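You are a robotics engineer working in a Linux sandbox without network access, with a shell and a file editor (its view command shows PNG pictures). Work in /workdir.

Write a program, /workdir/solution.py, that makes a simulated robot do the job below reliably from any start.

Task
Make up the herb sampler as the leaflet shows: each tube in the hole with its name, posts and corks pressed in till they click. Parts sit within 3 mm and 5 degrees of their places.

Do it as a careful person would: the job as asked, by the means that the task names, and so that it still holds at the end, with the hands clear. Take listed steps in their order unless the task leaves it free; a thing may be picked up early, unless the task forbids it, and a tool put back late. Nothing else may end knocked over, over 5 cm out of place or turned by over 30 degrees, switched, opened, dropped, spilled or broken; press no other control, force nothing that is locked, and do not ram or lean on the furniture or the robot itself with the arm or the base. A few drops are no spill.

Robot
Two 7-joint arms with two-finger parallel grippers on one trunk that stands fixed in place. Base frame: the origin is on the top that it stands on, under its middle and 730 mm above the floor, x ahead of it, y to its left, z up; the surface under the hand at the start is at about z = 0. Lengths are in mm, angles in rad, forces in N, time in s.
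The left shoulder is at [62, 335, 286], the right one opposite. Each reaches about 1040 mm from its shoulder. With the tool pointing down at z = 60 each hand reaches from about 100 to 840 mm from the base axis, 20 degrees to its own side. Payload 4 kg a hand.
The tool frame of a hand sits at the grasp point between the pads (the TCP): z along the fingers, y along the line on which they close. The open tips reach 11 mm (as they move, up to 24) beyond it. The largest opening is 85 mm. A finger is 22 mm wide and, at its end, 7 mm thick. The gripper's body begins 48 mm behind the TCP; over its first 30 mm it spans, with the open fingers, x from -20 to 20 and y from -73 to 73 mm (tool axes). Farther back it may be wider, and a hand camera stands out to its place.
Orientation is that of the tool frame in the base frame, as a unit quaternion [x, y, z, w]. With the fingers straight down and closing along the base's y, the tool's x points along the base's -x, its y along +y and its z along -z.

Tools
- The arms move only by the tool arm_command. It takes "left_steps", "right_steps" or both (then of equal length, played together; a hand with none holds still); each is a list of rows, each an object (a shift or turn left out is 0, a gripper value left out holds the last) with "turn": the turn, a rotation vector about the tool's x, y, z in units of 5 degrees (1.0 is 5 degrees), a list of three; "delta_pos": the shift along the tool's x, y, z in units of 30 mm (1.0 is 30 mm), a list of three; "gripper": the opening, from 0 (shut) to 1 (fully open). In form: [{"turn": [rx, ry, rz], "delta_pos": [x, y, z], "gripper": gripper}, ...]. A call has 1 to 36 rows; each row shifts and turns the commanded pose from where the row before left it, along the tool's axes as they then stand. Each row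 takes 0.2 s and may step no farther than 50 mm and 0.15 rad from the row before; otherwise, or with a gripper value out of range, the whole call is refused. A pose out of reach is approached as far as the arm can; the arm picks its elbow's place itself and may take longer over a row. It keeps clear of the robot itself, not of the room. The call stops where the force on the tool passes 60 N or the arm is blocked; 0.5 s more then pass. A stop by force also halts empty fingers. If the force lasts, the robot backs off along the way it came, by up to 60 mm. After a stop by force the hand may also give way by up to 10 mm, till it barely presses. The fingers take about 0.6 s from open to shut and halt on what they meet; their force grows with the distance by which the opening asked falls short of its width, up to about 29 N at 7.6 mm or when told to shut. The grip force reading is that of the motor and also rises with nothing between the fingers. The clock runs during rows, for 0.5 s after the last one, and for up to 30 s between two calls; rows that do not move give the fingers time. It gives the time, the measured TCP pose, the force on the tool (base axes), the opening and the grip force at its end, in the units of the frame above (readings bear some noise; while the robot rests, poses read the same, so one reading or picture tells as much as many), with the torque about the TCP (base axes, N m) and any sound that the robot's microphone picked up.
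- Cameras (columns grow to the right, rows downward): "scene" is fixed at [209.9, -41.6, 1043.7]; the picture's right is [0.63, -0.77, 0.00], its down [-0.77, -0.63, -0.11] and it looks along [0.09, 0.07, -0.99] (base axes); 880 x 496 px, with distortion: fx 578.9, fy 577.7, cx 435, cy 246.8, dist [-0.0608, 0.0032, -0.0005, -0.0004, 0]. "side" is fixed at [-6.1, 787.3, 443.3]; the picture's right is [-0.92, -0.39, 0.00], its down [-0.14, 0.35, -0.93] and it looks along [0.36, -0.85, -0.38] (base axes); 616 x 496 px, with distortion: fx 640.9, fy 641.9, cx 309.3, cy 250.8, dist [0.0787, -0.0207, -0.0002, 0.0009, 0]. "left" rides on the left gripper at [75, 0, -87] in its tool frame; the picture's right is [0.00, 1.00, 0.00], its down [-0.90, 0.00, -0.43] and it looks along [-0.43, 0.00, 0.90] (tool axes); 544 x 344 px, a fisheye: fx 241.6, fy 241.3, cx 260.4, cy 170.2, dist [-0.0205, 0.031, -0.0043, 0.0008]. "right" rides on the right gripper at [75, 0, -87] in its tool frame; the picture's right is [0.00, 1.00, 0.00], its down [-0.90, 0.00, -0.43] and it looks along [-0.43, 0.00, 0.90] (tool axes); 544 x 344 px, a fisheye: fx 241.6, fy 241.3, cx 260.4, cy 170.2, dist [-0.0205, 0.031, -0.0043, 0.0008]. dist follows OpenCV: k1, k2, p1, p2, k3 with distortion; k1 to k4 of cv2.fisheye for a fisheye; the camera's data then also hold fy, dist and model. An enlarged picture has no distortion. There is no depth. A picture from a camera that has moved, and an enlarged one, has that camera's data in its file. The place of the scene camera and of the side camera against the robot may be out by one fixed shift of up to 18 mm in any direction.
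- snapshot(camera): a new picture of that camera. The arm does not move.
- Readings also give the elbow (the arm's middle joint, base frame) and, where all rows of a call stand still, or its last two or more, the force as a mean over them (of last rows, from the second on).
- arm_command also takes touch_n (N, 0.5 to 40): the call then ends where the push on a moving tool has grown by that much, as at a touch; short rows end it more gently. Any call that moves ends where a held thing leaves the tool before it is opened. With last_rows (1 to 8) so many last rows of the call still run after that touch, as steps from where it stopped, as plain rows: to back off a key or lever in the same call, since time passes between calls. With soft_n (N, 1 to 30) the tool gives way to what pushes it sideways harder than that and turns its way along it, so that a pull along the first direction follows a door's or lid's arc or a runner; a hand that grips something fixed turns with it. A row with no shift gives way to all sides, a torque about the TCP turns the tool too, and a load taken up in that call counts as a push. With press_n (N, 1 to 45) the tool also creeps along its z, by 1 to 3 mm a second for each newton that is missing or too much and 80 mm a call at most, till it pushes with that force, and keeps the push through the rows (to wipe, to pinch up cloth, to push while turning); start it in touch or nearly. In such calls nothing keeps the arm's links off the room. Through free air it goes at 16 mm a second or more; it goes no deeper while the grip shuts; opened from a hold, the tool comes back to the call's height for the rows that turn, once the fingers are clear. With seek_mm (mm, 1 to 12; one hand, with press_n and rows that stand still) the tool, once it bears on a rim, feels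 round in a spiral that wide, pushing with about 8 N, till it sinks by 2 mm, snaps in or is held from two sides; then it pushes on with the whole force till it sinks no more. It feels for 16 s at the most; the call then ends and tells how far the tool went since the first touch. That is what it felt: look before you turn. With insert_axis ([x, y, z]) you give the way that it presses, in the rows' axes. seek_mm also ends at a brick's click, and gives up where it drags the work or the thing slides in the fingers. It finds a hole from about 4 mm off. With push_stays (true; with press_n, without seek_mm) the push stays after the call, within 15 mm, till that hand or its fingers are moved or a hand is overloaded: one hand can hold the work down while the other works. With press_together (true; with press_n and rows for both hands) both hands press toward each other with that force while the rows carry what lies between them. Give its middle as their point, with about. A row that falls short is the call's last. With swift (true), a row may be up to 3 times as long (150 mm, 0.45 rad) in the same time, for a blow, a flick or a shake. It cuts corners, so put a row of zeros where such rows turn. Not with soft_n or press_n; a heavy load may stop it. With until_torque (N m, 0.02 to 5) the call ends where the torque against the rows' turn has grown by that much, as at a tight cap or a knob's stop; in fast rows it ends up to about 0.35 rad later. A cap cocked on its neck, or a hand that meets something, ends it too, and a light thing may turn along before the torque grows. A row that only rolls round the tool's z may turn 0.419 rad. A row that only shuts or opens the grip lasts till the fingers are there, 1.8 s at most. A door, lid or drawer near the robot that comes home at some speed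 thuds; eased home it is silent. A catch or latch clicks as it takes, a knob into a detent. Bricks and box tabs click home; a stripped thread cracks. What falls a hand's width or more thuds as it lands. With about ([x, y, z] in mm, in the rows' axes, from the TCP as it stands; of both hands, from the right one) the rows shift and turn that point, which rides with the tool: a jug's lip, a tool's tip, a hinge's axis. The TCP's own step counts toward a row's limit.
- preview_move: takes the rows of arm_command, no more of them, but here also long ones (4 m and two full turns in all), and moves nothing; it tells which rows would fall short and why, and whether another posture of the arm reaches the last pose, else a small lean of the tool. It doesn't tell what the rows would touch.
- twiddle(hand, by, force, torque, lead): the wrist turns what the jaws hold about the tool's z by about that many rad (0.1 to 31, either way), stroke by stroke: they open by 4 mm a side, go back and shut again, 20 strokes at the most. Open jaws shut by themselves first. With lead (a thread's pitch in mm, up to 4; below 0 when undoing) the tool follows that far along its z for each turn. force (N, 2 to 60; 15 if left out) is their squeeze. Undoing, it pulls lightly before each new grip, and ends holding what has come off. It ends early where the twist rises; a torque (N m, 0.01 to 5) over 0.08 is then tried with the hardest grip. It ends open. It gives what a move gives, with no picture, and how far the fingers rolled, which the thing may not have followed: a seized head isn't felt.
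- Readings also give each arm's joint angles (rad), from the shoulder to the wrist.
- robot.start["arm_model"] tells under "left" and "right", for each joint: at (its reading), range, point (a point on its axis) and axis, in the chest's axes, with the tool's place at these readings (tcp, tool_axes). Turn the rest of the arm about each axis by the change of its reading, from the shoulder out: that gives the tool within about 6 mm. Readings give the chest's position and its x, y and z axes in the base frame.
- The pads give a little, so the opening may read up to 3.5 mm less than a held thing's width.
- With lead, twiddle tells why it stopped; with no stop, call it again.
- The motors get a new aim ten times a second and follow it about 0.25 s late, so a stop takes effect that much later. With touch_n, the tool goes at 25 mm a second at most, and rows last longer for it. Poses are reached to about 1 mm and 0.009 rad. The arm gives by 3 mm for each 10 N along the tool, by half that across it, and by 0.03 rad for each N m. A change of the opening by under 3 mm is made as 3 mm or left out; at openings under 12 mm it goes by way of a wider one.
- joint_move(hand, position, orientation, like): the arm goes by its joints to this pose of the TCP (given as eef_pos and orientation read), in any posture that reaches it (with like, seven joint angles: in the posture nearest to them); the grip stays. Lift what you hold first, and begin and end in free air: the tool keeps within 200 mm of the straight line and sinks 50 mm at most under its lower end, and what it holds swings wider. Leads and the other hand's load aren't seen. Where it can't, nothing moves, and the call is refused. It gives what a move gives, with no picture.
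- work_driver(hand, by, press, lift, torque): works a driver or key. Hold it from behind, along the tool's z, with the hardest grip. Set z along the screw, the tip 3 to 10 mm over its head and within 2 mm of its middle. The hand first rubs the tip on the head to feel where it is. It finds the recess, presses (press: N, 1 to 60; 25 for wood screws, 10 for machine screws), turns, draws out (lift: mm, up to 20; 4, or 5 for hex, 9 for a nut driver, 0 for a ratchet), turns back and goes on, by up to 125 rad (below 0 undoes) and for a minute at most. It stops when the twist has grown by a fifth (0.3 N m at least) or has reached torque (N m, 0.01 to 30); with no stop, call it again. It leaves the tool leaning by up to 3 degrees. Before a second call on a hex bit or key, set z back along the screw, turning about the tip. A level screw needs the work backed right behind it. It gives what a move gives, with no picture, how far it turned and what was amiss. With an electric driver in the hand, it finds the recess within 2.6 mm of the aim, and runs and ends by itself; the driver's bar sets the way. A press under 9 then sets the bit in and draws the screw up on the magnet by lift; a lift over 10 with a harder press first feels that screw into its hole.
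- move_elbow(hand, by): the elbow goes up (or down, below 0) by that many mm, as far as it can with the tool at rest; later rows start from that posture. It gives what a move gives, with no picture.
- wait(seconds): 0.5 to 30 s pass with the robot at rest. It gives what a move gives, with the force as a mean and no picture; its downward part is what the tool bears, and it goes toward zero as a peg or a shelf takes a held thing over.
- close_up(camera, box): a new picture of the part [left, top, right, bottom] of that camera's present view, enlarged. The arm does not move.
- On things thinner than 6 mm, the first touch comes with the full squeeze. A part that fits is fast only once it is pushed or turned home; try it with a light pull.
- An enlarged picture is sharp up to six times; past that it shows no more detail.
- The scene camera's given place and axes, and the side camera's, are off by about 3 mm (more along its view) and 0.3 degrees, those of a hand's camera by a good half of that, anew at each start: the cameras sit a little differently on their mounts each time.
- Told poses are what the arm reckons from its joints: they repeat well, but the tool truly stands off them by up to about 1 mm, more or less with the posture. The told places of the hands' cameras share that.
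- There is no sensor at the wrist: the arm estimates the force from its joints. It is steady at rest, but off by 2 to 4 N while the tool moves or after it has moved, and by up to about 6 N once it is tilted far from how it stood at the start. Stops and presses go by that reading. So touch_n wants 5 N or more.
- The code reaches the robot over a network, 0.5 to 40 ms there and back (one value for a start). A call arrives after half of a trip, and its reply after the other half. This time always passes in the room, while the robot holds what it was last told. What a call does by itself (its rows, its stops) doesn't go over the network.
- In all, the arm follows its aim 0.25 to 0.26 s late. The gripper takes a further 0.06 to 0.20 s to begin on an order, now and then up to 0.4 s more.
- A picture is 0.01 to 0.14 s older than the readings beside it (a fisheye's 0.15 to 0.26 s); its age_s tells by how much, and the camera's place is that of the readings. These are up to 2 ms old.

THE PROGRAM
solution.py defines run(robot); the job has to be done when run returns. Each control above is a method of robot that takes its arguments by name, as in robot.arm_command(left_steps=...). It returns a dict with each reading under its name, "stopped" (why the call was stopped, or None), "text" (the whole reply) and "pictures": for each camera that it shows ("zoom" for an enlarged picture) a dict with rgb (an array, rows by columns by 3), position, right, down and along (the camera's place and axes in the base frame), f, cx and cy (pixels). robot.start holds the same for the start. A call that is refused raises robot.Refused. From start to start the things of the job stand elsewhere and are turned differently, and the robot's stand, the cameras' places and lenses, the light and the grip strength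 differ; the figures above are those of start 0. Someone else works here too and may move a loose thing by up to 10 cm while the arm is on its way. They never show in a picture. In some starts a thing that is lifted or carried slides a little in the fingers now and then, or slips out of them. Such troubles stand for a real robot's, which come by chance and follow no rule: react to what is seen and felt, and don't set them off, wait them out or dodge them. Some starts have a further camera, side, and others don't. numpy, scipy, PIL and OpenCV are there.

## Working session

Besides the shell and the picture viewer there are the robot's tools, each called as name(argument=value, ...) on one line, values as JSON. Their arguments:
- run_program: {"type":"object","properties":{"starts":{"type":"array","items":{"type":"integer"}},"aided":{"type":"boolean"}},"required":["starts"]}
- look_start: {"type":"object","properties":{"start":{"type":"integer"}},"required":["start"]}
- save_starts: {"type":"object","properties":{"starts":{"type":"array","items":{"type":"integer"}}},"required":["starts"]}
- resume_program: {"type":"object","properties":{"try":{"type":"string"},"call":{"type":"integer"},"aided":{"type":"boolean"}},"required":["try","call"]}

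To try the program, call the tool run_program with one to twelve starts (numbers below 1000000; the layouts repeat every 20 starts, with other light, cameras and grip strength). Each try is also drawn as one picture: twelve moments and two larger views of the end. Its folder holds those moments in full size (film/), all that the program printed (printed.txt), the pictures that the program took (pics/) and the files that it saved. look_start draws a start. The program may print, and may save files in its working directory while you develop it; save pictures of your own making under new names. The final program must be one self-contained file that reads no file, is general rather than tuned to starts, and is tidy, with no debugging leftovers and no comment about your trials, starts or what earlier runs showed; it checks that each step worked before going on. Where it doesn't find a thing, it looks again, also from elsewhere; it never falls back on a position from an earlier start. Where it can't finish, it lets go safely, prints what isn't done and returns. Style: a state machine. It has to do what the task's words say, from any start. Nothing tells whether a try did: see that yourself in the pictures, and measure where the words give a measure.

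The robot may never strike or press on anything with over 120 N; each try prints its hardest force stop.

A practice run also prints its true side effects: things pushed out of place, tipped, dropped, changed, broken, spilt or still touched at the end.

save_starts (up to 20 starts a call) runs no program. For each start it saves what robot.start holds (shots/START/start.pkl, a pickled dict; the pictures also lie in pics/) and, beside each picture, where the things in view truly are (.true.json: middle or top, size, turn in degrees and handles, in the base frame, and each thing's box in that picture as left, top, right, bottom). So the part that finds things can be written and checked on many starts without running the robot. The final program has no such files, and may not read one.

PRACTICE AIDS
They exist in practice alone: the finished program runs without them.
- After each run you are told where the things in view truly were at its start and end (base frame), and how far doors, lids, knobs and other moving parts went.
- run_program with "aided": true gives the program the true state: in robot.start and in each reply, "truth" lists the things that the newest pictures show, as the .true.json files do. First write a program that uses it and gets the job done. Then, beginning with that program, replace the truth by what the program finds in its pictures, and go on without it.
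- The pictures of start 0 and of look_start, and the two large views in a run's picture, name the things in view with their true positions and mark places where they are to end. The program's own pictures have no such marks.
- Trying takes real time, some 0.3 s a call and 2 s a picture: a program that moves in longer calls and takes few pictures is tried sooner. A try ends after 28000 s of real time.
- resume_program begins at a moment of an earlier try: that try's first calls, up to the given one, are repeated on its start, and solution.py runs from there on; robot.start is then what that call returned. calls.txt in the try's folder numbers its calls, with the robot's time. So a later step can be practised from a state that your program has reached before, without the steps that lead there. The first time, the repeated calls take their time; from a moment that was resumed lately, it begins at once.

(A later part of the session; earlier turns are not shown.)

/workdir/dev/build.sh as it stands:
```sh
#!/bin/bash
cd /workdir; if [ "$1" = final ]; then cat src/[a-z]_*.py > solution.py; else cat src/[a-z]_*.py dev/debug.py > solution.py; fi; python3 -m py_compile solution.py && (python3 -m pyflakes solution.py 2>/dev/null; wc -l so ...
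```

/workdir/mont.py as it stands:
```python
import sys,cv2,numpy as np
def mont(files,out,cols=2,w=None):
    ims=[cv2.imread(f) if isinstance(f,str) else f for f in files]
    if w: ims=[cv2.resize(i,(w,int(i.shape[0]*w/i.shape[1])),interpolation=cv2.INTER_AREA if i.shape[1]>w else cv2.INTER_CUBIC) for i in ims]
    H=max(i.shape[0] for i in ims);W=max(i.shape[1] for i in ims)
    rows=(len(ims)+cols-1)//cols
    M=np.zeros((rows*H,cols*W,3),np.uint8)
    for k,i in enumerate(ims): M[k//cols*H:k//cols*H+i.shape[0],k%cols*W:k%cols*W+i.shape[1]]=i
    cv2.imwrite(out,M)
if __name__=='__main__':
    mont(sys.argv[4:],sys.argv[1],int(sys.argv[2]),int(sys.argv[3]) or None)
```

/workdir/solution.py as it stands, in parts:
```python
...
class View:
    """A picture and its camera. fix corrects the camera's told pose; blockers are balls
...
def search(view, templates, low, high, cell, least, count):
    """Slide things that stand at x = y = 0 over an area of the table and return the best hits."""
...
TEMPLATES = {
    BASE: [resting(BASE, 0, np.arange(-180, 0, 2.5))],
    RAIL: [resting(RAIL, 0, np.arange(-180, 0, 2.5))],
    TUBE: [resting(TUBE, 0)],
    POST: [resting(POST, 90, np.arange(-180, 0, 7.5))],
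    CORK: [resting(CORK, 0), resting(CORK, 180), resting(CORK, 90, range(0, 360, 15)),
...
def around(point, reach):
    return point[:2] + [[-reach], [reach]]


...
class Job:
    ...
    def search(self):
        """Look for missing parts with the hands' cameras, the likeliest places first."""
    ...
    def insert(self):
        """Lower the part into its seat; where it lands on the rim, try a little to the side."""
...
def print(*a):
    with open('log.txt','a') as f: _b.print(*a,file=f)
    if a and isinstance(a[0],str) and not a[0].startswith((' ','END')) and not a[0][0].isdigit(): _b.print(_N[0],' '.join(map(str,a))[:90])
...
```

run_program(starts=[67,68])

```text
start 67: the program ran to its end; ended at 636 s after 606 calls; force stops 0; side effects: none; picture: runs/042_start67/film.png
truly, at the start (base frame, mm): rack rail middle [366.0, -13.0, 16.0], turned 93.0 degrees; mint tube middle [330.0, 240.0, 68.0], turned -120.0 degrees; camomile tube middle [260.0, 360.0, 68.0], turned -105.0 degrees; hibiscus tube middle [330.0, 300.0, 68.0], turned -90.0 degrees; lavender tube middle [260.0, 300.0, 68.0], turned -75.0 degrees; marigold tube middle [260.0, 240.0, 68.0], turned -60.0 degrees; rack post middle [438.0, -42.0, 19.0], turned -137.0 degrees; rack post middle [429.0, -189.0, 19.0], turned 167.0 degrees; cork stopper middle [254.0, -211.0, 23.0], turned 180.0 degrees; cork stopper middle [403.0, -334.0, 13.0], turned 5.0 degrees; cork stopper middle [260.0, -266.0, 23.0], turned 39.0 degrees; cork stopper middle [449.0, 14.0, 23.0], turned -21.0 degrees; cork stopper middle [292.0, -314.0, 23.0], turned -85.0 degrees; herb sampler leaflet middle [599.0, -55.0, 133.0], turned -86.0 degrees; sampler board middle [330.0, 40.0, 19.0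], turned -90.0 degrees; rack base middle [270.0, 40.0, 21.0], turned -90.0 degrees
truly, at the end (base frame, mm): rack rail middle [271.0, 41.0, 86.0], turned 90.0 degrees; mint tube middle [271.0, 125.0, 78.0], turned -150.0 degrees; camomile tube middle [270.0, 83.0, 78.0], turned 150.0 degrees; hibiscus tube middle [270.0, 41.0, 78.0], turned -135.0 degrees; lavender tube middle [271.0, -1.0, 78.0], turned -150.0 degrees; marigold tube middle [271.0, -43.0, 78.0], turned 15.0 degrees; rack post middle [270.0, 159.0, 56.0], turned -70.0 degrees; rack post middle [270.0, -77.0, 56.0], turned -30.0 degrees; cork stopper middle [270.0, 41.0, 136.0], turned 75.0 degrees; cork stopper middle [271.0, 125.0, 136.0], turned -169.0 degrees; cork stopper middle [270.0, 83.0, 136.0], turned -51.0 degrees; cork stopper middle [271.0, -1.0, 136.0], turned -42.0 degrees; cork stopper middle [271.0, -43.0, 136.0], turned -9.0 degrees
267 INJECT drop tube [262. 360. 224.]
268 carry: a tube slipped out of the fingers
367 INJECT drop cork [450.  14. 182.]
368 carry: a cork slipped out of the fingers

start 68: the program ran to its end; ended at 1007 s after 821 calls; force stops 0; side effects: none; picture: runs/042_start68/film.png
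truly, at the start (base frame, mm): rack rail middle [340.0, 90.0, 16.0], turned -90.0 degrees; mint tube middle [280.0, 290.0, 68.0], turned -120.0 degrees; camomile tube middle [210.0, 410.0, 68.0], turned -105.0 degrees; hibiscus tube middle [280.0, 350.0, 68.0], turned -90.0 degrees; lavender tube middle [210.0, 350.0, 68.0], turned -75.0 degrees; marigold tube middle [210.0, 290.0, 68.0], turned -60.0 degrees; rack post middle [283.0, 30.0, 19.0], turned 153.0 degrees; rack post middle [259.0, -258.0, 19.0], turned -151.0 degrees; cork stopper middle [228.0, -133.0, 23.0], turned 85.0 degrees; cork stopper middle [376.0, -261.0, 23.0], turned -4.0 degrees; cork stopper middle [343.0, -138.0, 23.0], turned -162.0 degrees; cork stopper middle [461.0, -111.0, 13.0], turned 19.0 degrees; cork stopper middle [310.0, -218.0, 23.0], turned 157.0 degrees; herb sampler leaflet middle [565.0, 19.0, 133.0], turned -86.0 degrees; sampler board middle [280.0, 90.0, 19.0], turned -90.0 degrees; rack base middle [220.0, 90.0, 21.0], turned -90.0 degrees
truly, at the end (base frame, mm): rack rail middle [220.0, 90.0, 86.0], turned -90.0 degrees; mint tube middle [219.0, 174.0, 78.0], turned 11.0 degrees; camomile tube middle [219.0, 133.0, 78.0], turned 135.0 degrees; hibiscus tube middle [219.0, 91.0, 78.0], turned -149.0 degrees; lavender tube middle [220.0, 48.0, 78.0], turned -167.0 degrees; marigold tube middle [220.0, 6.0, 78.0], turned 44.0 degrees; rack post middle [220.0, -27.0, 56.0], turned -131.0 degrees; rack post middle [220.0, 208.0, 56.0], turned -63.0 degrees; cork stopper middle [219.0, 133.0, 136.0], turned -36.0 degrees; cork stopper middle [220.0, 48.0, 136.0], turned -94.0 degrees; cork stopper middle [220.0, 6.0, 136.0], turned 28.0 degrees; cork stopper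 middle [219.0, 174.0, 136.0], turned 86.0 degrees; cork stopper middle [219.0, 91.0, 136.0], turned 71.0 degrees
0 set_up: INJECT by hand
281 carry: a rail slipped out of the fingers
371 INJECT drop tube [220. 174. 173.]
372 carry: a tube slipped out of the fingers
574 INJECT drop cork [ 344. -138.  181.]
575 carry: a cork slipped out of the fingers
```

```bash
cd /workdir; dev/build.sh final; cmp solution.py dev/final_041.py && echo "final restored"; cat > /tmp/t.py <<'E'
import sys,time; sys.path.insert(0,'/workdir')
import numpy as np, solution as S
rgb=np.random.default_rng(0).integers(0,255,(344,544,3),dtype=np.uint8)
for z in (30,60,75,90,110,130,160,250):
    pic=dict(rgb=rgb,position=[300,0,z],right=[0,-1,0],down=[-1,0,0],along=[0,0,-1],f=240,cx=272,cy=172)
    for name,groups in (('fallen',S.FALLEN_TUBES),('tube',S.TEMPLATES[S.TUBE])):
        t=time.time()
        n=sum(len(S.search(S.View(pic),g,*S.around(np.array([380.,60,0]),22),1.07,0.3,5)) for g in groups)
        print(z,name,n,round(time.time()-t,1),end=' | ')
    print()
E
python /tmp/t.py; grep -n -i -E "open\(|pickle|truth|debug|start [0-9]|trial|TODO" solution.py; rm -rf __pycache__
```

```text
1933 solution.py
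final restored
30 fallen 0 0.1 | 30 tube 0 0.0 | 
60 fallen 0 0.3 | 60 tube 0 0.0 | 
75 fallen 2 0.3 | 75 tube 0 0.0 | 
90 fallen 1 0.3 | 90 tube 0 0.0 | 
110 fallen 9 0.7 | 110 tube 0 0.0 | 
130 fallen 13 0.7 | 130 tube 0 0.0 | 
160 fallen 17 1.2 | 160 tube 0 0.1 | 
250 fallen 30 0.9 | 250 tube 5 0.0 | 
```

run_program(starts=[521,542,565,588,612,633,656,677,698,719])

```text
start 521: the program ran to its end; ended at 661 s after 610 calls; force stops 0; side effects: none; picture: runs/043_start521/film.png
truly, at the start (base frame, mm): rack rail middle [390.0, -10.0, 16.0], turned -90.0 degrees; mint tube middle [330.0, 190.0, 68.0], turned -120.0 degrees; camomile tube middle [260.0, 310.0, 68.0], turned -105.0 degrees; hibiscus tube middle [330.0, 250.0, 68.0], turned -90.0 degrees; lavender tube middle [260.0, 250.0, 68.0], turned -75.0 degrees; marigold tube middle [260.0, 190.0, 68.0], turned -60.0 degrees; rack post middle [438.0, -151.0, 19.0], turned 106.0 degrees; rack post middle [315.0, -296.0, 19.0], turned 116.0 degrees; cork stopper middle [370.0, -237.0, 23.0], turned 92.0 degrees; cork stopper middle [362.0, -328.0, 23.0], turned -114.0 degrees; cork stopper middle [433.0, -286.0, 23.0], turned 21.0 degrees; cork stopper middle [320.0, -210.0, 23.0], turned -90.0 degrees; cork stopper middle [461.0, -345.0, 13.0], turned 89.0 degrees; herb sampler leaflet middle [615.0, 34.0, 133.0], turned -92.0 degrees; sampler board middle [330.0, -10.0, 19.0], turned -90.0 degrees; rack base middle [270.0, -10.0, 21.0], turned -90.0 degrees
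truly, at the end (base frame, mm): rack rail middle [270.0, -9.0, 86.0], turned -90.0 degrees; mint tube middle [269.0, 75.0, 78.0], turned -120.0 degrees; camomile tube middle [270.0, 32.0, 78.0], turned 165.0 degrees; hibiscus tube middle [270.0, -9.0, 78.0], turned -75.0 degrees; lavender tube middle [270.0, -50.0, 78.0], turned 18.0 degrees; marigold tube middle [271.0, -93.0, 78.0], turned 30.0 degrees; rack post middle [270.0, -127.0, 56.0], turned 19.0 degrees; rack post middle [269.0, 109.0, 56.0], turned -34.0 degrees; cork stopper middle [270.0, -9.0, 136.0], turned 117.0 degrees; cork stopper middle [270.0, -50.0, 136.0], turned -68.0 degrees; cork stopper middle [271.0, -93.0, 136.0], turned 96.0 degrees; cork stopper middle [269.0, 75.0, 136.0], turned -179.0 degrees; cork stopper middle [270.0, 32.0, 136.0], turned -1.0 degrees
approach: the left arm did not get to [ 373. -270.   85.]

start 542: the program ran to its end; ended at 974 s after 866 calls; force stops 0; side effects: none; picture: runs/043_start542/film.png
truly, at the start (base frame, mm): rack rail middle [390.0, 40.0, 16.0], turned -90.0 degrees; mint tube middle [330.0, 240.0, 68.0], turned -120.0 degrees; camomile tube middle [260.0, 360.0, 68.0], turned -105.0 degrees; hibiscus tube middle [330.0, 300.0, 68.0], turned -90.0 degrees; lavender tube middle [260.0, 300.0, 68.0], turned -75.0 degrees; marigold tube middle [260.0, 240.0, 68.0], turned -60.0 degrees; rack post middle [448.0, 1.0, 19.0], turned -144.0 degrees; rack post middle [329.0, -256.0, 19.0], turned 90.0 degrees; cork stopper middle [379.0, -277.0, 23.0], turned 83.0 degrees; cork stopper middle [249.0, -148.0, 23.0], turned -149.0 degrees; cork stopper middle [507.0, -260.0, 13.0], turned 101.0 degrees; cork stopper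 middle [333.0, -24.0, 23.0], turned -85.0 degrees; cork stopper middle [348.0, -373.0, 13.0], turned -89.0 degrees; herb sampler leaflet middle [622.0, 66.0, 133.0], turned -88.0 degrees; sampler board middle [330.0, 40.0, 19.0], turned -90.0 degrees; rack base middle [270.0, 40.0, 21.0], turned -90.0 degrees
truly, at the end (base frame, mm): rack rail middle [270.0, 40.0, 86.0], turned -90.0 degrees; mint tube middle [271.0, 125.0, 78.0], turned -135.0 degrees; camomile tube middle [270.0, 83.0, 78.0], turned 150.0 degrees; hibiscus tube middle [270.0, 41.0, 78.0], turned -120.0 degrees; lavender tube middle [270.0, -1.0, 78.0], turned -150.0 degrees; marigold tube middle [270.0, -43.0, 78.0], turned 15.0 degrees; rack post middle [269.0, -77.0, 56.0], turned 109.0 degrees; rack post middle [270.0, 159.0, 56.0], turned 174.0 degrees; cork stopper middle [270.0, 41.0, 136.0], turned 52.0 degrees; cork stopper middle [270.0, -43.0, 136.0], turned -133.0 degrees; cork stopper middle [270.0, 83.0, 136.0], turned 19.0 degrees; cork stopper middle [270.0, -1.0, 136.0], turned -41.0 degrees; cork stopper middle [271.0, 125.0, 136.0], turned 167.0 degrees
set_down: a post slipped out of the fingers
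approach: the post is not where it was

start 565: the program ran to its end; ended at 897 s after 1095 calls; force stops 0; side effects: none; picture: runs/043_start565/film.png
truly, at the start (base frame, mm): rack rail middle [402.0, 79.0, 16.0], turned -83.0 degrees; mint tube middle [330.0, 240.0, 68.0], turned -120.0 degrees; camomile tube middle [260.0, 360.0, 68.0], turned -105.0 degrees; hibiscus tube middle [330.0, 300.0, 68.0], turned -90.0 degrees; lavender tube middle [260.0, 300.0, 68.0], turned -75.0 degrees; marigold tube middle [260.0, 240.0, 68.0], turned -60.0 degrees; rack post middle [499.0, -194.0, 9.0], turned -50.0 degrees; rack post middle [391.0, -193.0, 19.0], turned 91.0 degrees; cork stopper middle [335.0, -343.0, 14.0], turned 160.0 degrees; cork stopper middle [255.0, -220.0, 23.0], turned -90.0 degrees; cork stopper middle [444.0, -210.0, 23.0], turned 65.0 degrees; cork stopper middle [333.0, -148.0, 23.0], turned -143.0 degrees; cork stopper middle [327.0, -261.0, 23.0], turned 46.0 degrees; herb sampler leaflet middle [625.0, 45.0, 133.0], turned -91.0 degrees; sampler board middle [330.0, 40.0, 19.0], turned -90.0 degrees; rack base middle [270.0, 40.0, 21.0], turned -90.0 degrees
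truly, at the end (base frame, mm): rack rail middle [270.0, 83.0, 70.0], turned -91.0 degrees; mint tube middle [330.0, 240.0, 68.0], turned -121.0 degrees; camomile tube middle [260.0, 360.0, 68.0], turned -105.0 degrees; hibiscus tube middle [330.0, 300.0, 68.0], turned -90.0 degrees; lavender tube middle [260.0, 300.0, 68.0], turned -75.0 degrees; marigold tube middle [260.0, 240.0, 68.0], turned -60.0 degrees; rack post middle [271.0, 159.0, 56.0], turned -88.0 degrees; rack post middle [268.0, -77.0, 56.0], turned 19.0 degrees; cork stopper middle [335.0, -343.0, 14.0], turned 160.0 degrees; cork stopper middle [255.0, -220.0, 23.0], turned -90.0 degrees; cork stopper middle [444.0, -210.0, 23.0], turned 65.0 degrees; cork stopper middle [333.0, -148.0, 23.0], turned -143.0 degrees; cork stopper middle [327.0, -261.0, 23.0], turned 46.0 degrees
inspect: the rack is not in sight
inspect: the rack is not in sight
inspect: the rack is not in sight
inspect: the rack is not in sight
inspect: the rack is not in sight
inspect: the rack is not in sight
inspect: the rack is not in sight
inspect: the rack is not in sight
inspect: the rack is not in sight
inspect: the rack is not in sight
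inspect: the rack is not in sight
inspect: the rack is not in sight
inspect: the rack is not in sight
inspect: the rack is not in sight
inspect: the rack is not in sight
inspect: the rack is not in sight
inspect: the rack is not in sight
inspect: the rack is not in sight
inspect: the rack is not in sight
inspect: the rack is not in sight
inspect: the rack is not in sight
inspect: the rack is not in sight
inspect: the rack is not in sight
inspect: the rack is not in sight
inspect: the rack is not in sight
inspect: the rack is not in sight
inspect: the rack is not in sight
inspect: the rack is not in sight
inspect: the rack is not in sight
inspect: the rack is not in sight
Not done: 5 of 5 tubes not in place.
Not done: 5 of 5 corks not in place.

start 588: the program ran to its end; ended at 998 s after 880 calls; force stops 0; side effects: none; picture: runs/043_start588/film.png
truly, at the start (base frame, mm): rack rail middle [340.0, 90.0, 16.0], turned -90.0 degrees; mint tube middle [280.0, 290.0, 68.0], turned -120.0 degrees; camomile tube middle [210.0, 410.0, 68.0], turned -105.0 degrees; hibiscus tube middle [280.0, 350.0, 68.0], turned -90.0 degrees; lavender tube middle [210.0, 350.0, 68.0], turned -75.0 degrees; marigold tube middle [210.0, 290.0, 68.0], turned -60.0 degrees; rack post middle [283.0, 30.0, 19.0], turned 153.0 degrees; rack post middle [259.0, -258.0, 19.0], turned -151.0 degrees; cork stopper middle [228.0, -133.0, 23.0], turned 85.0 degrees; cork stopper middle [376.0, -261.0, 23.0], turned -4.0 degrees; cork stopper middle [343.0, -138.0, 23.0], turned -162.0 degrees; cork stopper middle [461.0, -112.0, 13.0], turned 19.0 degrees; cork stopper middle [310.0, -218.0, 23.0], turned 157.0 degrees; herb sampler leaflet middle [565.0, 19.0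, 133.0], turned -87.0 degrees; sampler board middle [280.0, 90.0, 19.0], turned -90.0 degrees; rack base middle [220.0, 90.0, 21.0], turned -90.0 degrees
truly, at the end (base frame, mm): rack rail middle [223.0, 89.0, 86.0], turned -90.0 degrees; mint tube middle [222.0, 173.0, 78.0], turned -150.0 degrees; camomile tube middle [222.0, 131.0, 78.0], turned 134.0 degrees; hibiscus tube middle [222.0, 89.0, 78.0], turned -150.0 degrees; lavender tube middle [223.0, 47.0, 78.0], turned -164.0 degrees; marigold tube middle [223.0, 4.0, 78.0], turned 29.0 degrees; rack post middle [223.0, -29.0, 56.0], turned -18.0 degrees; rack post middle [221.0, 207.0, 56.0], turned -48.0 degrees; cork stopper middle [222.0, 131.0, 136.0], turned -36.0 degrees; cork stopper middle [223.0, 47.0, 136.0], turned -94.0 degrees; cork stopper middle [223.0, 4.0, 136.0], turned 48.0 degrees; cork stopper middle [222.0, 173.0, 136.0], turned 87.0 degrees; cork stopper middle [222.0, 89.0, 136.0], turned 69.0 degrees

start 612: the program ran to its end; ended at 1211 s after 1194 calls; force stops 0; side effects: sampler post1 on the floor; picture: runs/043_start612/film.png
truly, at the start (base frame, mm): rack rail middle [390.0, -60.0, 16.0], turned -90.0 degrees; mint tube middle [330.0, 140.0, 68.0], turned -120.0 degrees; camomile tube middle [260.0, 260.0, 68.0], turned -105.0 degrees; hibiscus tube middle [330.0, 200.0, 68.0], turned -90.0 degrees; lavender tube middle [260.0, 200.0, 68.0], turned -75.0 degrees; marigold tube middle [260.0, 140.0, 68.0], turned -60.0 degrees; rack post middle [372.0, -224.0, 19.0], turned -171.0 degrees; rack post middle [250.0, -350.0, 19.0], turned 159.0 degrees; cork stopper middle [500.0, -395.0, 13.0], turned -89.0 degrees; cork stopper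 middle [277.0, -225.0, 23.0], turned -165.0 degrees; cork stopper middle [392.0, -415.0, 23.0], turned 10.0 degrees; cork stopper middle [320.0, -260.0, 23.0], turned -90.0 degrees; cork stopper middle [335.0, -347.0, 23.0], turned 94.0 degrees; herb sampler leaflet middle [602.0, -119.0, 133.0], turned -92.0 degrees; sampler board middle [330.0, -60.0, 19.0], turned -90.0 degrees; rack base middle [270.0, -60.0, 21.0], turned -90.0 degrees
truly, at the end (base frame, mm): rack rail middle [390.0, -60.0, 16.0], turned -90.0 degrees; mint tube middle [330.0, 140.0, 68.0], turned -120.0 degrees; camomile tube middle [260.0, 260.0, 68.0], turned -105.0 degrees; hibiscus tube middle [330.0, 200.0, 68.0], turned -90.0 degrees; lavender tube middle [260.0, 200.0, 68.0], turned -75.0 degrees; marigold tube middle [260.0, 140.0, 68.0], turned -60.0 degrees; rack post middle [270.0, -177.0, 56.0], turned -46.0 degrees; rack post middle [-368.0, 1062.0, -721.0], turned -51.0 degrees; cork stopper middle [500.0, -395.0, 13.0], turned -89.0 degrees; cork stopper middle [277.0, -225.0, 23.0], turned -165.0 degrees; cork stopper middle [392.0, -415.0, 23.0], turned 10.0 degrees; cork stopper middle [320.0, -260.0, 23.0], turned -90.0 degrees; cork stopper middle [335.0, -347.0, 23.0], turned 94.0 degrees
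carry: the left arm did not get to [288.  53. 148.]
survey: a post slipped out of the fingers
approach: the post is not where it was
approach: the post is not where it was
approach: the post is not where it was
approach: the post is not where it was
grasp: the fingers did not get hold of the post
grasp: the fingers did not get hold of the post
approach: the post is not where it was
grasp: the fingers did not get hold of the post
grasp: the fingers did not get hold of the post
grasp: the fingers did not get hold of the post
grasp: the fingers did not get hold of the post
grasp: the fingers did not get hold of the post
grasp: the fingers did not get hold of the post
grasp: the fingers did not get hold of the post
grasp: the fingers did not get hold of the post
grasp: the fingers did not get hold of the post
grasp: the fingers did not get hold of the post
grasp: the fingers did not get hold of the post
grasp: the fingers did not get hold of the post
grasp: the fingers did not get hold of the post
grasp: the fingers did not get hold of the post
grasp: the fingers did not get hold of the post
grasp: the fingers did not get hold of the post
grasp: the fingers did not get hold of the post
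grasp: the fingers did not get hold of the post
grasp: the fingers did not get hold of the post
grasp: the fingers did not get hold of the post
grasp: the fingers did not get hold of the post
Not done: 1 of 2 posts not in place.
Not done: 1 of 1 rails not in place.
Not done: 5 of 5 tubes not in place.
Not done: 5 of 5 corks not in place.

start 633: the program ran to its end; ended at 2170 s after 2058 calls; force stops 0; side effects: none; picture: runs/043_start633/film.png
truly, at the start (base frame, mm): rack rail middle [407.0, 188.0, 16.0], turned -98.0 degrees; mint tube middle [330.0, 290.0, 68.0], turned -120.0 degrees; camomile tube middle [260.0, 410.0, 68.0], turned -105.0 degrees; hibiscus tube middle [330.0, 350.0, 68.0], turned -90.0 degrees; lavender tube middle [260.0, 350.0, 68.0], turned -75.0 degrees; marigold tube middle [260.0, 290.0, 68.0], turned -60.0 degrees; rack post middle [386.0, -132.0, 19.0], turned -136.0 degrees; rack post middle [267.0, -323.0, 9.0], turned 89.0 degrees; cork stopper middle [325.0, -164.0, 23.0], turned 95.0 degrees; cork stopper middle [446.0, -221.0, 23.0], turned -40.0 degrees; cork stopper middle [336.0, -288.0, 14.0], turned 180.0 degrees; cork stopper middle [335.0, -50.0, 23.0], turned 2.0 degrees; cork stopper middle [302.0, -116.0, 23.0], turned 168.0 degrees; herb sampler leaflet middle [576.0, 36.0, 133.0], turned -94.0 degrees; sampler board middle [330.0, 90.0, 19.0], turned -90.0 degrees; rack base middle [270.0, 90.0, 21.0], turned -90.0 degrees
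truly, at the end (base frame, mm): rack rail middle [407.0, 188.0, 16.0], turned -98.0 degrees; mint tube middle [330.0, 290.0, 68.0], turned -120.0 degrees; camomile tube middle [260.0, 410.0, 68.0], turned -105.0 degrees; hibiscus tube middle [330.0, 350.0, 68.0], turned -90.0 degrees; lavender tube middle [260.0, 350.0, 68.0], turned -75.0 degrees; marigold tube middle [260.0, 290.0, 68.0], turned -60.0 degrees; rack post middle [385.0, -133.0, 19.0], turned -135.0 degrees; rack post middle [270.0, -28.0, 56.0], turned 8.0 degrees; cork stopper middle [270.0, -110.0, 23.0], turned 124.0 degrees; cork stopper middle [401.0, 380.0, 23.0], turned 19.0 degrees; cork stopper middle [336.0, -288.0, 14.0], turned 180.0 degrees; cork stopper middle [331.0, -150.0, 23.0], turned 95.0 degrees; cork stopper middle [361.0, -219.0, 23.0], turned 151.0 degrees
grasp: the fingers did not get hold of the post
grasp: the fingers did not get hold of the post
grasp: the fingers did not get hold of the post
grasp: the fingers did not get hold of the post
choose: there is no way to grasp a post
choose: there is no way to grasp a post
choose: there is no way to grasp a post
choose: there is no way to grasp a post
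choose: there is no way to grasp a post
choose: there is no way to grasp a post
approach: the cork is not where it was
choose: there is no way to grasp a post
choose: there is no way to grasp a post
choose: there is no way to grasp a post
approach: the cork is not where it was
choose: there is no way to grasp a post
choose: there is no way to grasp a post
grasp: the fingers did not get hold of the post
choose: there is no way to grasp a post
choose: there is no way to grasp a post
choose: there is no way to grasp a post
grasp: the fingers did not get hold of the post
choose: there is no way to grasp a post
grasp: the fingers did not get hold of the post
grasp: the fingers did not get hold of the post
grasp: the fingers did not get hold of the post
approach: the post is not where it was
grasp: the fingers did not get hold of the post
choose: there is no way to grasp a post
choose: there is no way to grasp a post
Not done: 1 of 2 posts not in place.
Not done: 1 of 1 rails not in place.
Not done: 5 of 5 tubes not in place.
Not done: 5 of 5 corks not in place.

start 656: the program ran to its end; ended at 732 s after 651 calls; force stops 0; side effects: none; picture: runs/043_start656/film.png
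truly, at the start (base frame, mm): rack rail middle [340.0, 40.0, 16.0], turned -90.0 degrees; mint tube middle [280.0, 240.0, 68.0], turned -120.0 degrees; camomile tube middle [210.0, 360.0, 68.0], turned -105.0 degrees; hibiscus tube middle [280.0, 300.0, 68.0], turned -90.0 degrees; lavender tube middle [210.0, 300.0, 68.0], turned -75.0 degrees; marigold tube middle [210.0, 240.0, 68.0], turned -60.0 degrees; rack post middle [333.0, -118.0, 19.0], turned 123.0 degrees; rack post middle [287.0, -258.0, 19.0], turned -105.0 degrees; cork stopper middle [370.0, -206.0, 23.0], turned -106.0 degrees; cork stopper middle [415.0, -258.0, 13.0], turned 78.0 degrees; cork stopper middle [218.0, -282.0, 23.0], turned -90.0 degrees; cork stopper middle [414.0, -131.0, 13.0], turned -100.0 degrees; cork stopper middle [339.0, -315.0, 23.0], turned 3.0 degrees; herb sampler leaflet middle [570.0, 8.0, 133.0], turned -89.0 degrees; sampler board middle [280.0, 40.0, 19.0], turned -90.0 degrees; rack base middle [220.0, 40.0, 21.0], turned -90.0 degrees
truly, at the end (base frame, mm): rack rail middle [220.0, 40.0, 86.0], turned -90.0 degrees; mint tube middle [220.0, 124.0, 78.0], turned -150.0 degrees; camomile tube middle [220.0, 83.0, 78.0], turned 150.0 degrees; hibiscus tube middle [220.0, 41.0, 78.0], turned -134.0 degrees; lavender tube middle [220.0, -2.0, 78.0], turned -60.0 degrees; marigold tube middle [219.0, -43.0, 78.0], turned 28.0 degrees; rack post middle [220.0, 159.0, 56.0], turned -70.0 degrees; rack post middle [220.0, -77.0, 56.0], turned 10.0 degrees; cork stopper middle [220.0, -43.0, 136.0], turned -76.0 degrees; cork stopper middle [220.0, 83.0, 136.0], turned 87.0 degrees; cork stopper middle [220.0, -2.0, 136.0], turned -107.0 degrees; cork stopper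 middle [220.0, 124.0, 136.0], turned -48.0 degrees; cork stopper middle [220.0, 41.0, 136.0], turned -56.0 degrees

start 677: the program ran to its end; ended at 894 s after 793 calls; force stops 0; side effects: none; picture: runs/043_start677/film.png
truly, at the start (base frame, mm): rack rail middle [307.0, 74.0, 16.0], turned -90.0 degrees; mint tube middle [280.0, 240.0, 68.0], turned -120.0 degrees; camomile tube middle [210.0, 360.0, 68.0], turned -105.0 degrees; hibiscus tube middle [280.0, 300.0, 68.0], turned -90.0 degrees; lavender tube middle [210.0, 300.0, 68.0], turned -75.0 degrees; marigold tube middle [210.0, 240.0, 68.0], turned -60.0 degrees; rack post middle [323.0, -138.0, 19.0], turned 93.0 degrees; rack post middle [359.0, -267.0, 19.0], turned 129.0 degrees; cork stopper middle [391.0, -208.0, 23.0], turned -17.0 degrees; cork stopper middle [306.0, -285.0, 23.0], turned 151.0 degrees; cork stopper middle [205.0, -280.0, 23.0], turned -90.0 degrees; cork stopper middle [410.0, -129.0, 13.0], turned -101.0 degrees; cork stopper middle [241.0, -231.0, 23.0], turned -135.0 degrees; herb sampler leaflet middle [568.0, 35.0, 133.0], turned -90.0 degrees; sampler board middle [280.0, 40.0, 19.0], turned -90.0 degrees; rack base middle [220.0, 40.0, 21.0], turned -90.0 degrees
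truly, at the end (base frame, mm): rack rail middle [221.0, 40.0, 86.0], turned -90.0 degrees; mint tube middle [221.0, 125.0, 78.0], turned -151.0 degrees; camomile tube middle [221.0, 83.0, 78.0], turned 149.0 degrees; hibiscus tube middle [221.0, 41.0, 78.0], turned -125.0 degrees; lavender tube middle [221.0, -1.0, 78.0], turned -60.0 degrees; marigold tube middle [220.0, -43.0, 78.0], turned 42.0 degrees; rack post middle [220.0, -77.0, 56.0], turned 175.0 degrees; rack post middle [221.0, 159.0, 56.0], turned 19.0 degrees; cork stopper middle [221.0, 41.0, 136.0], turned -108.0 degrees; cork stopper middle [221.0, -1.0, 136.0], turned -165.0 degrees; cork stopper middle [221.0, 125.0, 136.0], turned 168.0 degrees; cork stopper middle [220.0, -43.0, 136.0], turned 3.0 degrees; cork stopper middle [221.0, 83.0, 136.0], turned 134.0 degrees
carry: a post slipped out of the fingers

start 698: the program ran to its end; ended at 732 s after 633 calls; force stops 0; side effects: none; picture: runs/043_start698/film.png
truly, at the start (base frame, mm): rack rail middle [412.0, 258.0, 16.0], turned 97.0 degrees; mint tube middle [330.0, 290.0, 68.0], turned -120.0 degrees; camomile tube middle [260.0, 410.0, 68.0], turned -105.0 degrees; hibiscus tube middle [330.0, 350.0, 68.0], turned -90.0 degrees; lavender tube middle [260.0, 350.0, 68.0], turned -75.0 degrees; marigold tube middle [260.0, 290.0, 68.0], turned -60.0 degrees; rack post middle [366.0, -2.0, 19.0], turned 133.0 degrees; rack post middle [439.0, -253.0, 19.0], turned -156.0 degrees; cork stopper middle [399.0, -146.0, 23.0], turned -172.0 degrees; cork stopper middle [255.0, -170.0, 23.0], turned -90.0 degrees; cork stopper middle [288.0, -226.0, 23.0], turned 134.0 degrees; cork stopper middle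 [440.0, -85.0, 23.0], turned 40.0 degrees; cork stopper middle [302.0, -102.0, 23.0], turned -85.0 degrees; herb sampler leaflet middle [629.0, 38.0, 133.0], turned -90.0 degrees; sampler board middle [330.0, 90.0, 19.0], turned -90.0 degrees; rack base middle [270.0, 90.0, 21.0], turned -90.0 degrees
truly, at the end (base frame, mm): rack rail middle [270.0, 92.0, 86.0], turned 90.0 degrees; mint tube middle [270.0, 175.0, 78.0], turned -150.0 degrees; camomile tube middle [270.0, 133.0, 78.0], turned 150.0 degrees; hibiscus tube middle [270.0, 92.0, 78.0], turned -120.0 degrees; lavender tube middle [270.0, 49.0, 78.0], turned -165.0 degrees; marigold tube middle [270.0, 8.0, 78.0], turned -60.0 degrees; rack post middle [270.0, 210.0, 56.0], turned 16.0 degrees; rack post middle [269.0, -26.0, 56.0], turned 121.0 degrees; cork stopper middle [270.0, 92.0, 136.0], turned 24.0 degrees; cork stopper middle [270.0, 133.0, 136.0], turned 150.0 degrees; cork stopper middle [270.0, 175.0, 136.0], turned 29.0 degrees; cork stopper middle [270.0, 8.0, 136.0], turned 70.0 degrees; cork stopper middle [270.0, 49.0, 136.0], turned 125.0 degrees

start 719: the program ran to its end; ended at 832 s after 711 calls; force stops 0; side effects: none; picture: runs/043_start719/film.png
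truly, at the start (base frame, mm): rack rail middle [390.0, 40.0, 16.0], turned -90.0 degrees; mint tube middle [330.0, 240.0, 68.0], turned -120.0 degrees; camomile tube middle [260.0, 360.0, 68.0], turned -105.0 degrees; hibiscus tube middle [330.0, 300.0, 68.0], turned -90.0 degrees; lavender tube middle [260.0, 300.0, 68.0], turned -75.0 degrees; marigold tube middle [260.0, 240.0, 68.0], turned -60.0 degrees; rack post middle [312.0, -129.0, 19.0], turned 143.0 degrees; rack post middle [428.0, -313.0, 19.0], turned 164.0 degrees; cork stopper middle [356.0, -293.0, 23.0], turned -72.0 degrees; cork stopper middle [425.0, -259.0, 23.0], turned 180.0 degrees; cork stopper middle [271.0, -316.0, 23.0], turned -115.0 degrees; cork stopper middle [471.0, -80.0, 13.0], turned 94.0 degrees; cork stopper middle [332.0, -184.0, 23.0], turned -131.0 degrees; herb sampler leaflet middle [593.0, 93.0, 133.0], turned -91.0 degrees; sampler board middle [330.0, 40.0, 19.0], turned -90.0 degrees; rack base middle [270.0, 40.0, 21.0], turned -90.0 degrees
truly, at the end (base frame, mm): rack rail middle [271.0, 39.0, 86.0], turned -90.0 degrees; mint tube middle [270.0, 124.0, 78.0], turned -149.0 degrees; camomile tube middle [270.0, 81.0, 78.0], turned 165.0 degrees; hibiscus tube middle [271.0, 39.0, 78.0], turned -120.0 degrees; lavender tube middle [271.0, -2.0, 78.0], turned -150.0 degrees; marigold tube middle [270.0, -44.0, 78.0], turned 15.0 degrees; rack post middle [270.0, 158.0, 56.0], turned -25.0 degrees; rack post middle [270.0, -78.0, 56.0], turned 18.0 degrees; cork stopper middle [271.0, 39.0, 136.0], turned -151.0 degrees; cork stopper middle [271.0, -2.0, 136.0], turned 165.0 degrees; cork stopper middle [270.0, 81.0, 136.0], turned 169.0 degrees; cork stopper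 middle [270.0, 124.0, 136.0], turned -94.0 degrees; cork stopper middle [270.0, -44.0, 136.0], turned -101.0 degrees
```

View /workdir/runs/043_start565/film.png

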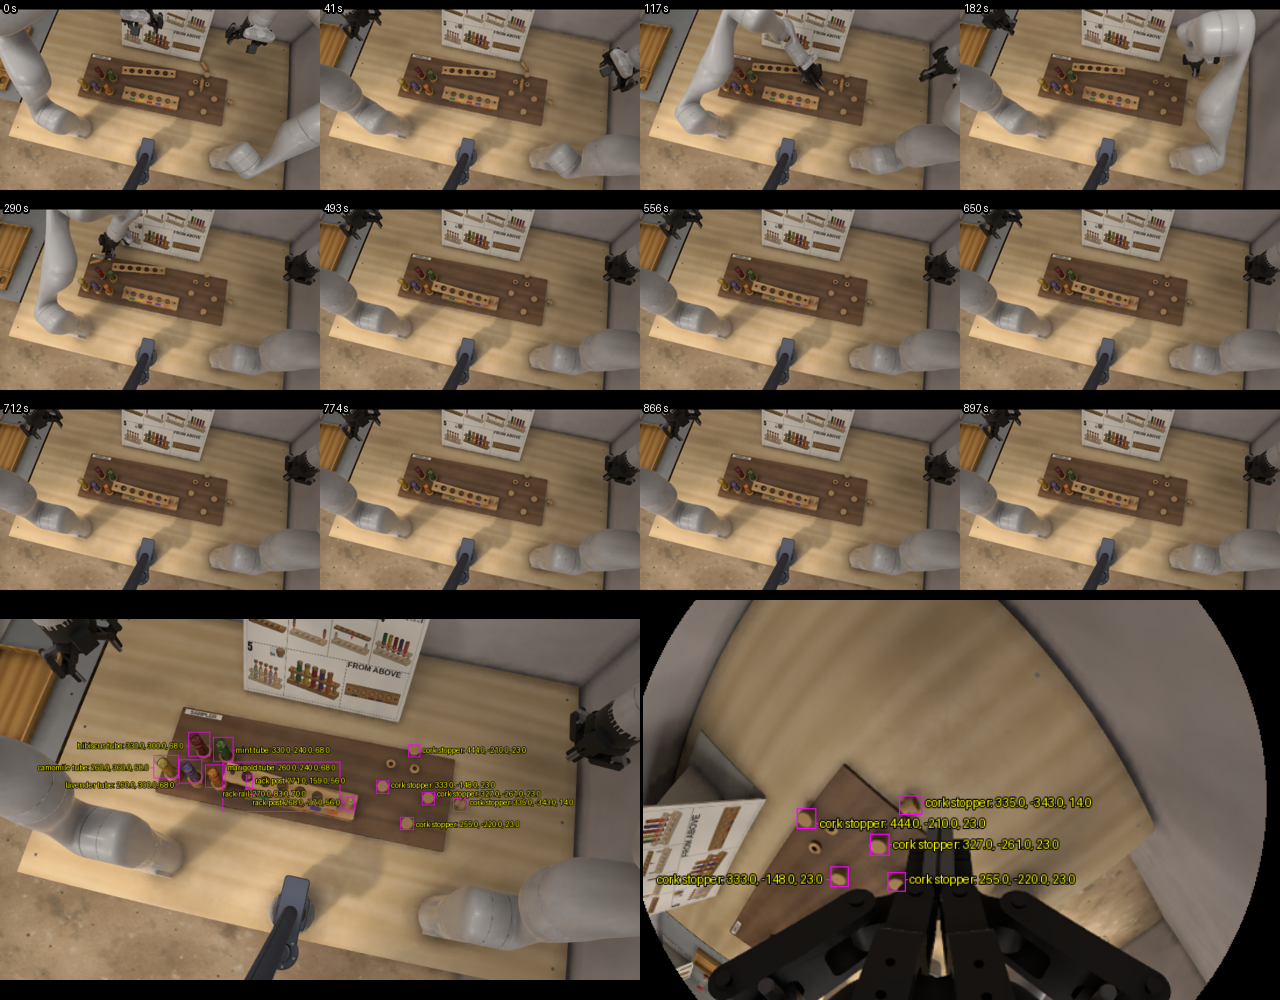

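```bash
cd /workdir; cat dev/debug.py; cat dev/rp.py | head -40; cat dev/vv.sh; for s in 565 612 633; do echo $s; ls runs/043_start$s/pics | wc -l; ls runs/043_start$s/pics | head -5; done
```

```text
# ======== development only
import time as _time, traceback as _tb, pickle as _pk
import builtins as _b
def print(*a):
    with open('log.txt','a') as f: _b.print(*a,file=f)
    if a and isinstance(a[0],str) and not a[0].startswith((' ','END')) and not a[0][0].isdigit(): _b.print(_N[0],' '.join(map(str,a))[:90])
np.set_printoptions(precision=2,suppress=True,linewidth=200)
def _d(t):
    if t is None: return 'None'
    a=t.pose.axis; return '%s %s tilt %.1f az %.0f sc %.2f'%(t.shape.name,t.pose.p.round(1),np.degrees(np.arccos(np.clip(a[2],-1,1))),azimuth(a if isinstance(t.shape,Turned) else t.pose.R[:,0]),t.score)
def _p(p): return '%s (%.0f,%.0f)'%(p.p.round(1),*tool_angles(p.R))
_N=[0]; _T=[0.]; _K=[0]
class _Spy:
    def __init__(s,r): s._r=r; s.start=r.start; s.Refused=r.Refused
    def __getattr__(s,n):
        f=getattr(s._r,n)
        def g(**k):
            _N[0]+=1
            try: r=f(**k)
            except s._r.Refused as e: print('      refused',n,str(e)[:150]); raise
            _T[0]=r.get('t',_T[0])
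            if n in('joint_move',): print('      ',n)
            if r.get('stopped') and 'as much as was asked' not in r['stopped']: print('      STOP',r['stopped'][:200])
            for l in r.get('text','').splitlines():
                if n not in('preview_move','snapshot','close_up') and not l.startswith(('t:','stopped','left_','right_','chest','left joints','right joints','hardest press','stops so far')) and not(n=='move_elbow' and 'out of reach' in l) and not l.startswith(('zzz',)): print('      ',l[:90])
            if 'left_elbow' in r:
                with open('arms.txt','a') as fh: _b.print(_N[0],n,len(k.get('left_steps',k.get('right_steps',[]))),*[x for h in('left','right') for q in('_eef_pos','_orientation','_elbow','_joint angles') for x in r[h+q]],file=fh)
            if 'touch_n' in k: print('       F',r['left_ft_force' if 'left_steps' in k else 'right_ft_force'])
            return r
        return g
def _shot(view,things,tag):
    im=np.ascontiguousarray(view.rgb[:,:,::-1]).copy()
    for t in things:
        P,T,w=t.outline(view.pose.p,max(1.5,t.shape.size/30)); ok=view.shows(P)
        for u in view.project(P[ok]): cv2.circle(im,(int(u[0]*16),int(u[1]*16)),14,(255,0,0),-1,cv2.LINE_AA,4)
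    _K[0]+=1; cv2.putText(im,'%d %s %s'%(_N[0],tag,' '.join('%.2f'%t.score for t in things[:3])),(4,18),0,.6,(0,255,0),2)
    cv2.imwrite('v%03d_%s.jpg'%(_K[0],tag),im)
def _ser(t): return t and dict(shape=t.shape.name,p=t.pose.p,R=t.pose.R,score=t.score,hues=t.hues,herb=t.herb,top_known=t.top_known,seat=t.seat,done=t.done)
def _dump(job,view,tag,**k):
    pal={n:(p.wood,p.labels) for n,p in job.palettes.items()}
    pic=dict(view.picture); pic['rgb']=cv2.imencode('.png',view.rgb)[1]
    _pk.dump(dict(picture=pic,pose=(view.pose.p,view.pose.R),blockers=view.blockers,things=[_ser(t) for t in job.room.things],board=_ser(job.room.board),pal=pal,arm=job.arm.name,tool=(job.arm.pose.p,job.arm.pose.R),call=_N[0],**k),open('d%03d_%s.pkl'%(_K[0],tag),'wb'))
def _wrap(cls,name,after=None,before=None):
    f=getattr(cls,name)
    def g(self,*a,**k):
        if before: before(self,*a,**k)
        try: r=f(self,*a,**k)
        except Exception as e:
            if not isinstance(e,Trouble) and 'Refused' not in type(e).__name__: print(' '+_tb.format_exc()); print('BUG',repr(e)[:80])
            raise
        if after: after(self,r,*a,**k)
        return r
    g.__name__=name; setattr(cls,name,g)
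for _n in 'set_up survey calibrate choose search approach grasp carry set_down insert press inspect recover finish'.split():
    if hasattr(Job,_n): _wrap(Job,_n,before=lambda s,n=_n:print('%d t%.0f c%.0f %s'%(_N[0],_T[0],_time.process_time(),n.upper())))
_V=[None]
_wrap(Arm,'look',after=lambda s,r,*a,**k:_V.__setitem__(0,r))
_wrap(Job,'take_stock',after=lambda s,r,v,*a:([print('   ',_d(t),np.sqrt(t.hues).round() if t.shape is TUBE else '') for t in s.room.things if t.shape in SEATS and t.seat is None],_shot(v,[t for t in s.room.things],'stock'),_dump(s,v,'stock',args=a)))
_wrap(Job,'calibrate',after=lambda s,r:print('    fix',[a.mount_error.p for a in s.room.arms],_d(s.room.base),_d(s.room.board)))
_wrap(Planner,'best_grasp',after=lambda s,r,*a:print('    plan',r and '%.1f %s %s open %.0f %s herb %s'%(r.cost,r.arm.name,_p(r.tool),r.opening,_d(r.thing),r.thing.herb)))
_wrap(Planner,'best_placing',after=lambda s,r,a,*_:print('    placing',r and '%.1f seat %s %s'%(r.cost,r.seat,_p(r.target@a.load.pose.inverse()))))
_wrap(Job,'recognise',after=lambda s,r,v,t:(print('    seen',_d(r),'moved',(r.pose.p-t.pose.p).round(1),np.sqrt(r.hues).round() if r.shape is TUBE else ''),_shot(v,[r],'seen'),_dump(s,v,'seen',index=s.room.things.index(t),result=_ser(r))))
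_L=[None]
_wrap(Job,'measure_load',before=lambda s:_L.__setitem__(0,s.arm.load),after=lambda s,r:(print('    load w%.1f'%s.arm.opening,(s.arm.load.pose.p-_L[0].pose.p).round(2),np.degrees(rotation_vector(s.arm.load.pose.R@_L[0].pose.R.T)).round(1),'sc %.2f'%s.arm.load.score,'KEPT' if s.arm.load is _L[0] else ''),_shot(_V[0],[s.held()],'load'),_dump(s,_V[0],'load',before=_ser(_L[0]),result=_ser(s.arm.load))))
_rs=rack_seen
def rack_seen(view,room,reach,others=(),change=Pose()):
    r=_rs(view,room,reach,others,change)
    if others: print('    rack',(r.pose.p-room.base.pose.p).round(2),'%.2f deg sc %.2f'%(r.pose.apart(room.base.pose)[1],r.score)); _shot(view,[r],'rack')
    return r
_fit=fit; _F=[None]
def fit(*a,**k): _F[0]=_fit(*a,**k); return _F[0]
_wrap(Job,'tube_mouth',after=lambda s,r,n:(print('    mouth',(r-s.room.seat(TUBE,n).world(TUBE.top*UP)).round(2),'sc %.2f'%_F[0].score),_shot(_V[0],[_F[0]],'mouth'),_dump(s,_V[0],'mouth',result=_ser(_F[0]),held=_ser(s.held()))))
_B=[None]
_wrap(Arm,'feel',before=lambda s,g,*a:_B.__setitem__(0,s.pose.p-g.p),after=lambda s,r,g,f,st:print('    feel %dN from %s to %s %s'%(f,_B[0].round(2),(s.pose.p-g.p).round(2),'TOUCH' if r else '')))
def _seat(s,r,sh,n):
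    if not _F[0]: return
    t=next((t for t in s.room.all(sh) if t.seat==n),None)
    print('    seat',n,sh.name,t and ('%.2f'%t.score,t.done,t.herb,(t.pose.p-s.room.seat(sh,n).p).round(1))); _shot(_V[0],[t or _F[0]],'seat'); _dump(s,_V[0],'seat',result=_ser(t),shape=sh.name,number=n)
_wrap(Job,'check_seat',before=lambda s,*a:_F.__setitem__(0,None),after=_seat)
MOST_TROUBLES=7
def run(robot):
    try: Job(_Spy(robot)).run()
    except Exception as e: print(' '+_tb.format_exc()); print('CRASH',repr(e)[:100])
    print('END calls',_N[0],'t',_T[0])
exec(open('/workdir/dev/dv.py').read())
SH={s.name:s for s in(BOARD,BASE,RAIL,LEAFLET,POST,CORK,TUBE,CUP,RING)}
def th(d): return d and Thing(SH[d['shape']],Pose(d['p'],d['R']),d['score'],d['hues'],d['herb'],d['top_known'],d['seat'],d['done'])
class D:
    def __init__(s,f):
        s.f=f.split('runs/')[-1]; s.d=d=pickle.load(open(f,'rb')); s.tool=Pose(*d['tool']); s._v=None
        s.room=Room(); s.room.things=[th(t) for t in d['things']]; s.room.board=th(d['board']); s.room.base=s.room.things[0]
        s.result=th(d.get('result')); s.pal={}
        for n,(w,l) in d['pal'].items(): p=Palette.__new__(Palette); p.wood,p.labels=w,l; s.pal[n]=p
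    @property
    def view(s):
        if s._v is None:
            p=dict(s.d['picture']); p['rgb']=cv2.imdecode(p['rgb'],1); s._v=View(p,Pose(),s.d['blockers']); s._v.pose=Pose(*s.d['pose'])
        return s._v
def dumps(runs,tag):
    for f in sorted(glob.glob(f'/workdir/runs/{runs}/d*_{tag}.pkl')): yield D(f)
#!/bin/bash
# montage of the overlay pictures of a run: vv.sh RUN GLOB [cols] [width]
cd /workdir/runs/$1; python3 /workdir/mont.py /workdir/pics/a.png ${3:-4} ${4:-420} $(ls v*.jpg | grep -E "$2" | head -${P:-16})
565
1054
000_left.json
000_left.png
000_right.json
000_right.png
000_scene.json
612
962
000_left.json
000_left.png
000_right.json
000_right.png
000_scene.json
633
1430
000_left.json
000_left.png
000_right.json
000_right.png
000_scene.json
```

```bash
cd /workdir/runs/043_start565; awk '$2>280 && $2<380' calls.txt | awk '{printf "%s:%s:%s ", $1,$2,substr($4,1,7)}'; echo; ls pics | grep png | sed -n '60,110p' | tr '\n' ' '
```

```text
251:280.5:arm_com 252:280.9:preview 253:281.8:move_el 254:289.6:arm_com 255:290.5:arm_com 256:291.3:arm_com 257:292.3:wait 258:292.3:close_u 259:293.0:preview 260:293.7:arm_com 261:294.4:arm_com 262:296.5:arm_com 263:297.5:arm_com 264:298.3:arm_com 265:298.4:preview 266:299.4:arm_com 267:302.9:arm_com 268:304.3:move_el 269:305.4:arm_com 270:306.4:wait 271:306.4:close_u 272:307.6:wait 273:307.6:close_u 274:308.4:arm_com 275:309.1:arm_com 276:309.8:arm_com 277:313.3:arm_com 278:314.2:arm_com 279:315.1:arm_com 280:315.1:preview 281:316.4:move_el 282:317.1:arm_com 283:319.4:arm_com 284:320.1:arm_com 285:323.9:arm_com 286:324.6:arm_com 287:324.7:preview 288:325.8:arm_com 289:332.3:arm_com 290:333.3:wait 291:333.3:close_u 292:333.4:preview 293:334.7:move_el 294:337.6:arm_com 295:339.0:arm_com 296:340.0:wait 297:340.0:close_u 298:340.2:preview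 299:340.9:arm_com 300:341.6:arm_com 301:343.8:arm_com 302:345.2:arm_com 303:346.1:arm_com 304:346.1:preview 305:347.1:arm_com 306:348.3:arm_com 307:349.3:wait 308:349.3:close_u 309:350.4:wait 310:350.4:close_u 311:351.5:arm_com 312:352.2:arm_com 313:352.9:arm_com 314:356.4:arm_com 315:357.2:arm_com 316:357.2:preview 317:357.9:arm_com 318:358.8:arm_com 319:359.8:wait 320:359.9:close_u 321:360.9:wait 322:361.0:close_u 323:362.1:arm_com 324:362.8:arm_com 325:363.5:arm_com 326:367.0:arm_com 327:367.8:arm_com 328:367.8:preview 329:368.6:arm_com 330:369.6:arm_com 331:370.6:wait 332:370.6:close_u 333:371.7:wait 334:371.7:close_u 335:372.6:arm_com 336:373.4:arm_com 337:374.1:arm_com 338:377.8:arm_com 339:378.5:arm_com 340:378.6:preview 341:379.3:arm_com 
1043_scene.png 1044_zoom.png 1045_zoom.png 1046_zoom.png 1047_zoom.png 1048_zoom.png 1049_zoom.png 1050_zoom.png 1051_zoom.png 1052_zoom.png 1053_zoom.png 1054_zoom.png 1055_zoom.png 1056_zoom.png 1057_zoom.png 1062_zoom.png 1067_scene.png 1068_zoom.png 1069_zoom.png 1070_zoom.png 1071_zoom.png 1072_zoom.png 1073_zoom.png 1074_zoom.png 1075_zoom.png 1076_zoom.png 1077_zoom.png 1078_zoom.png 1079_zoom.png 1080_zoom.png 1081_zoom.png 1086_zoom.png 1091_scene.png 1092_zoom.png 1093_zoom.png 1094_zoom.png 1095_zoom.png 1096_zoom.png 1097_zoom.png 1098_zoom.png 1099_zoom.png 1100_zoom.png 1101_zoom.png 1102_zoom.png 1103_zoom.png 1104_zoom.png 1105_zoom.png 1110_zoom.png 1115_scene.png 1116_zoom.png 1117_zoom.png 
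```

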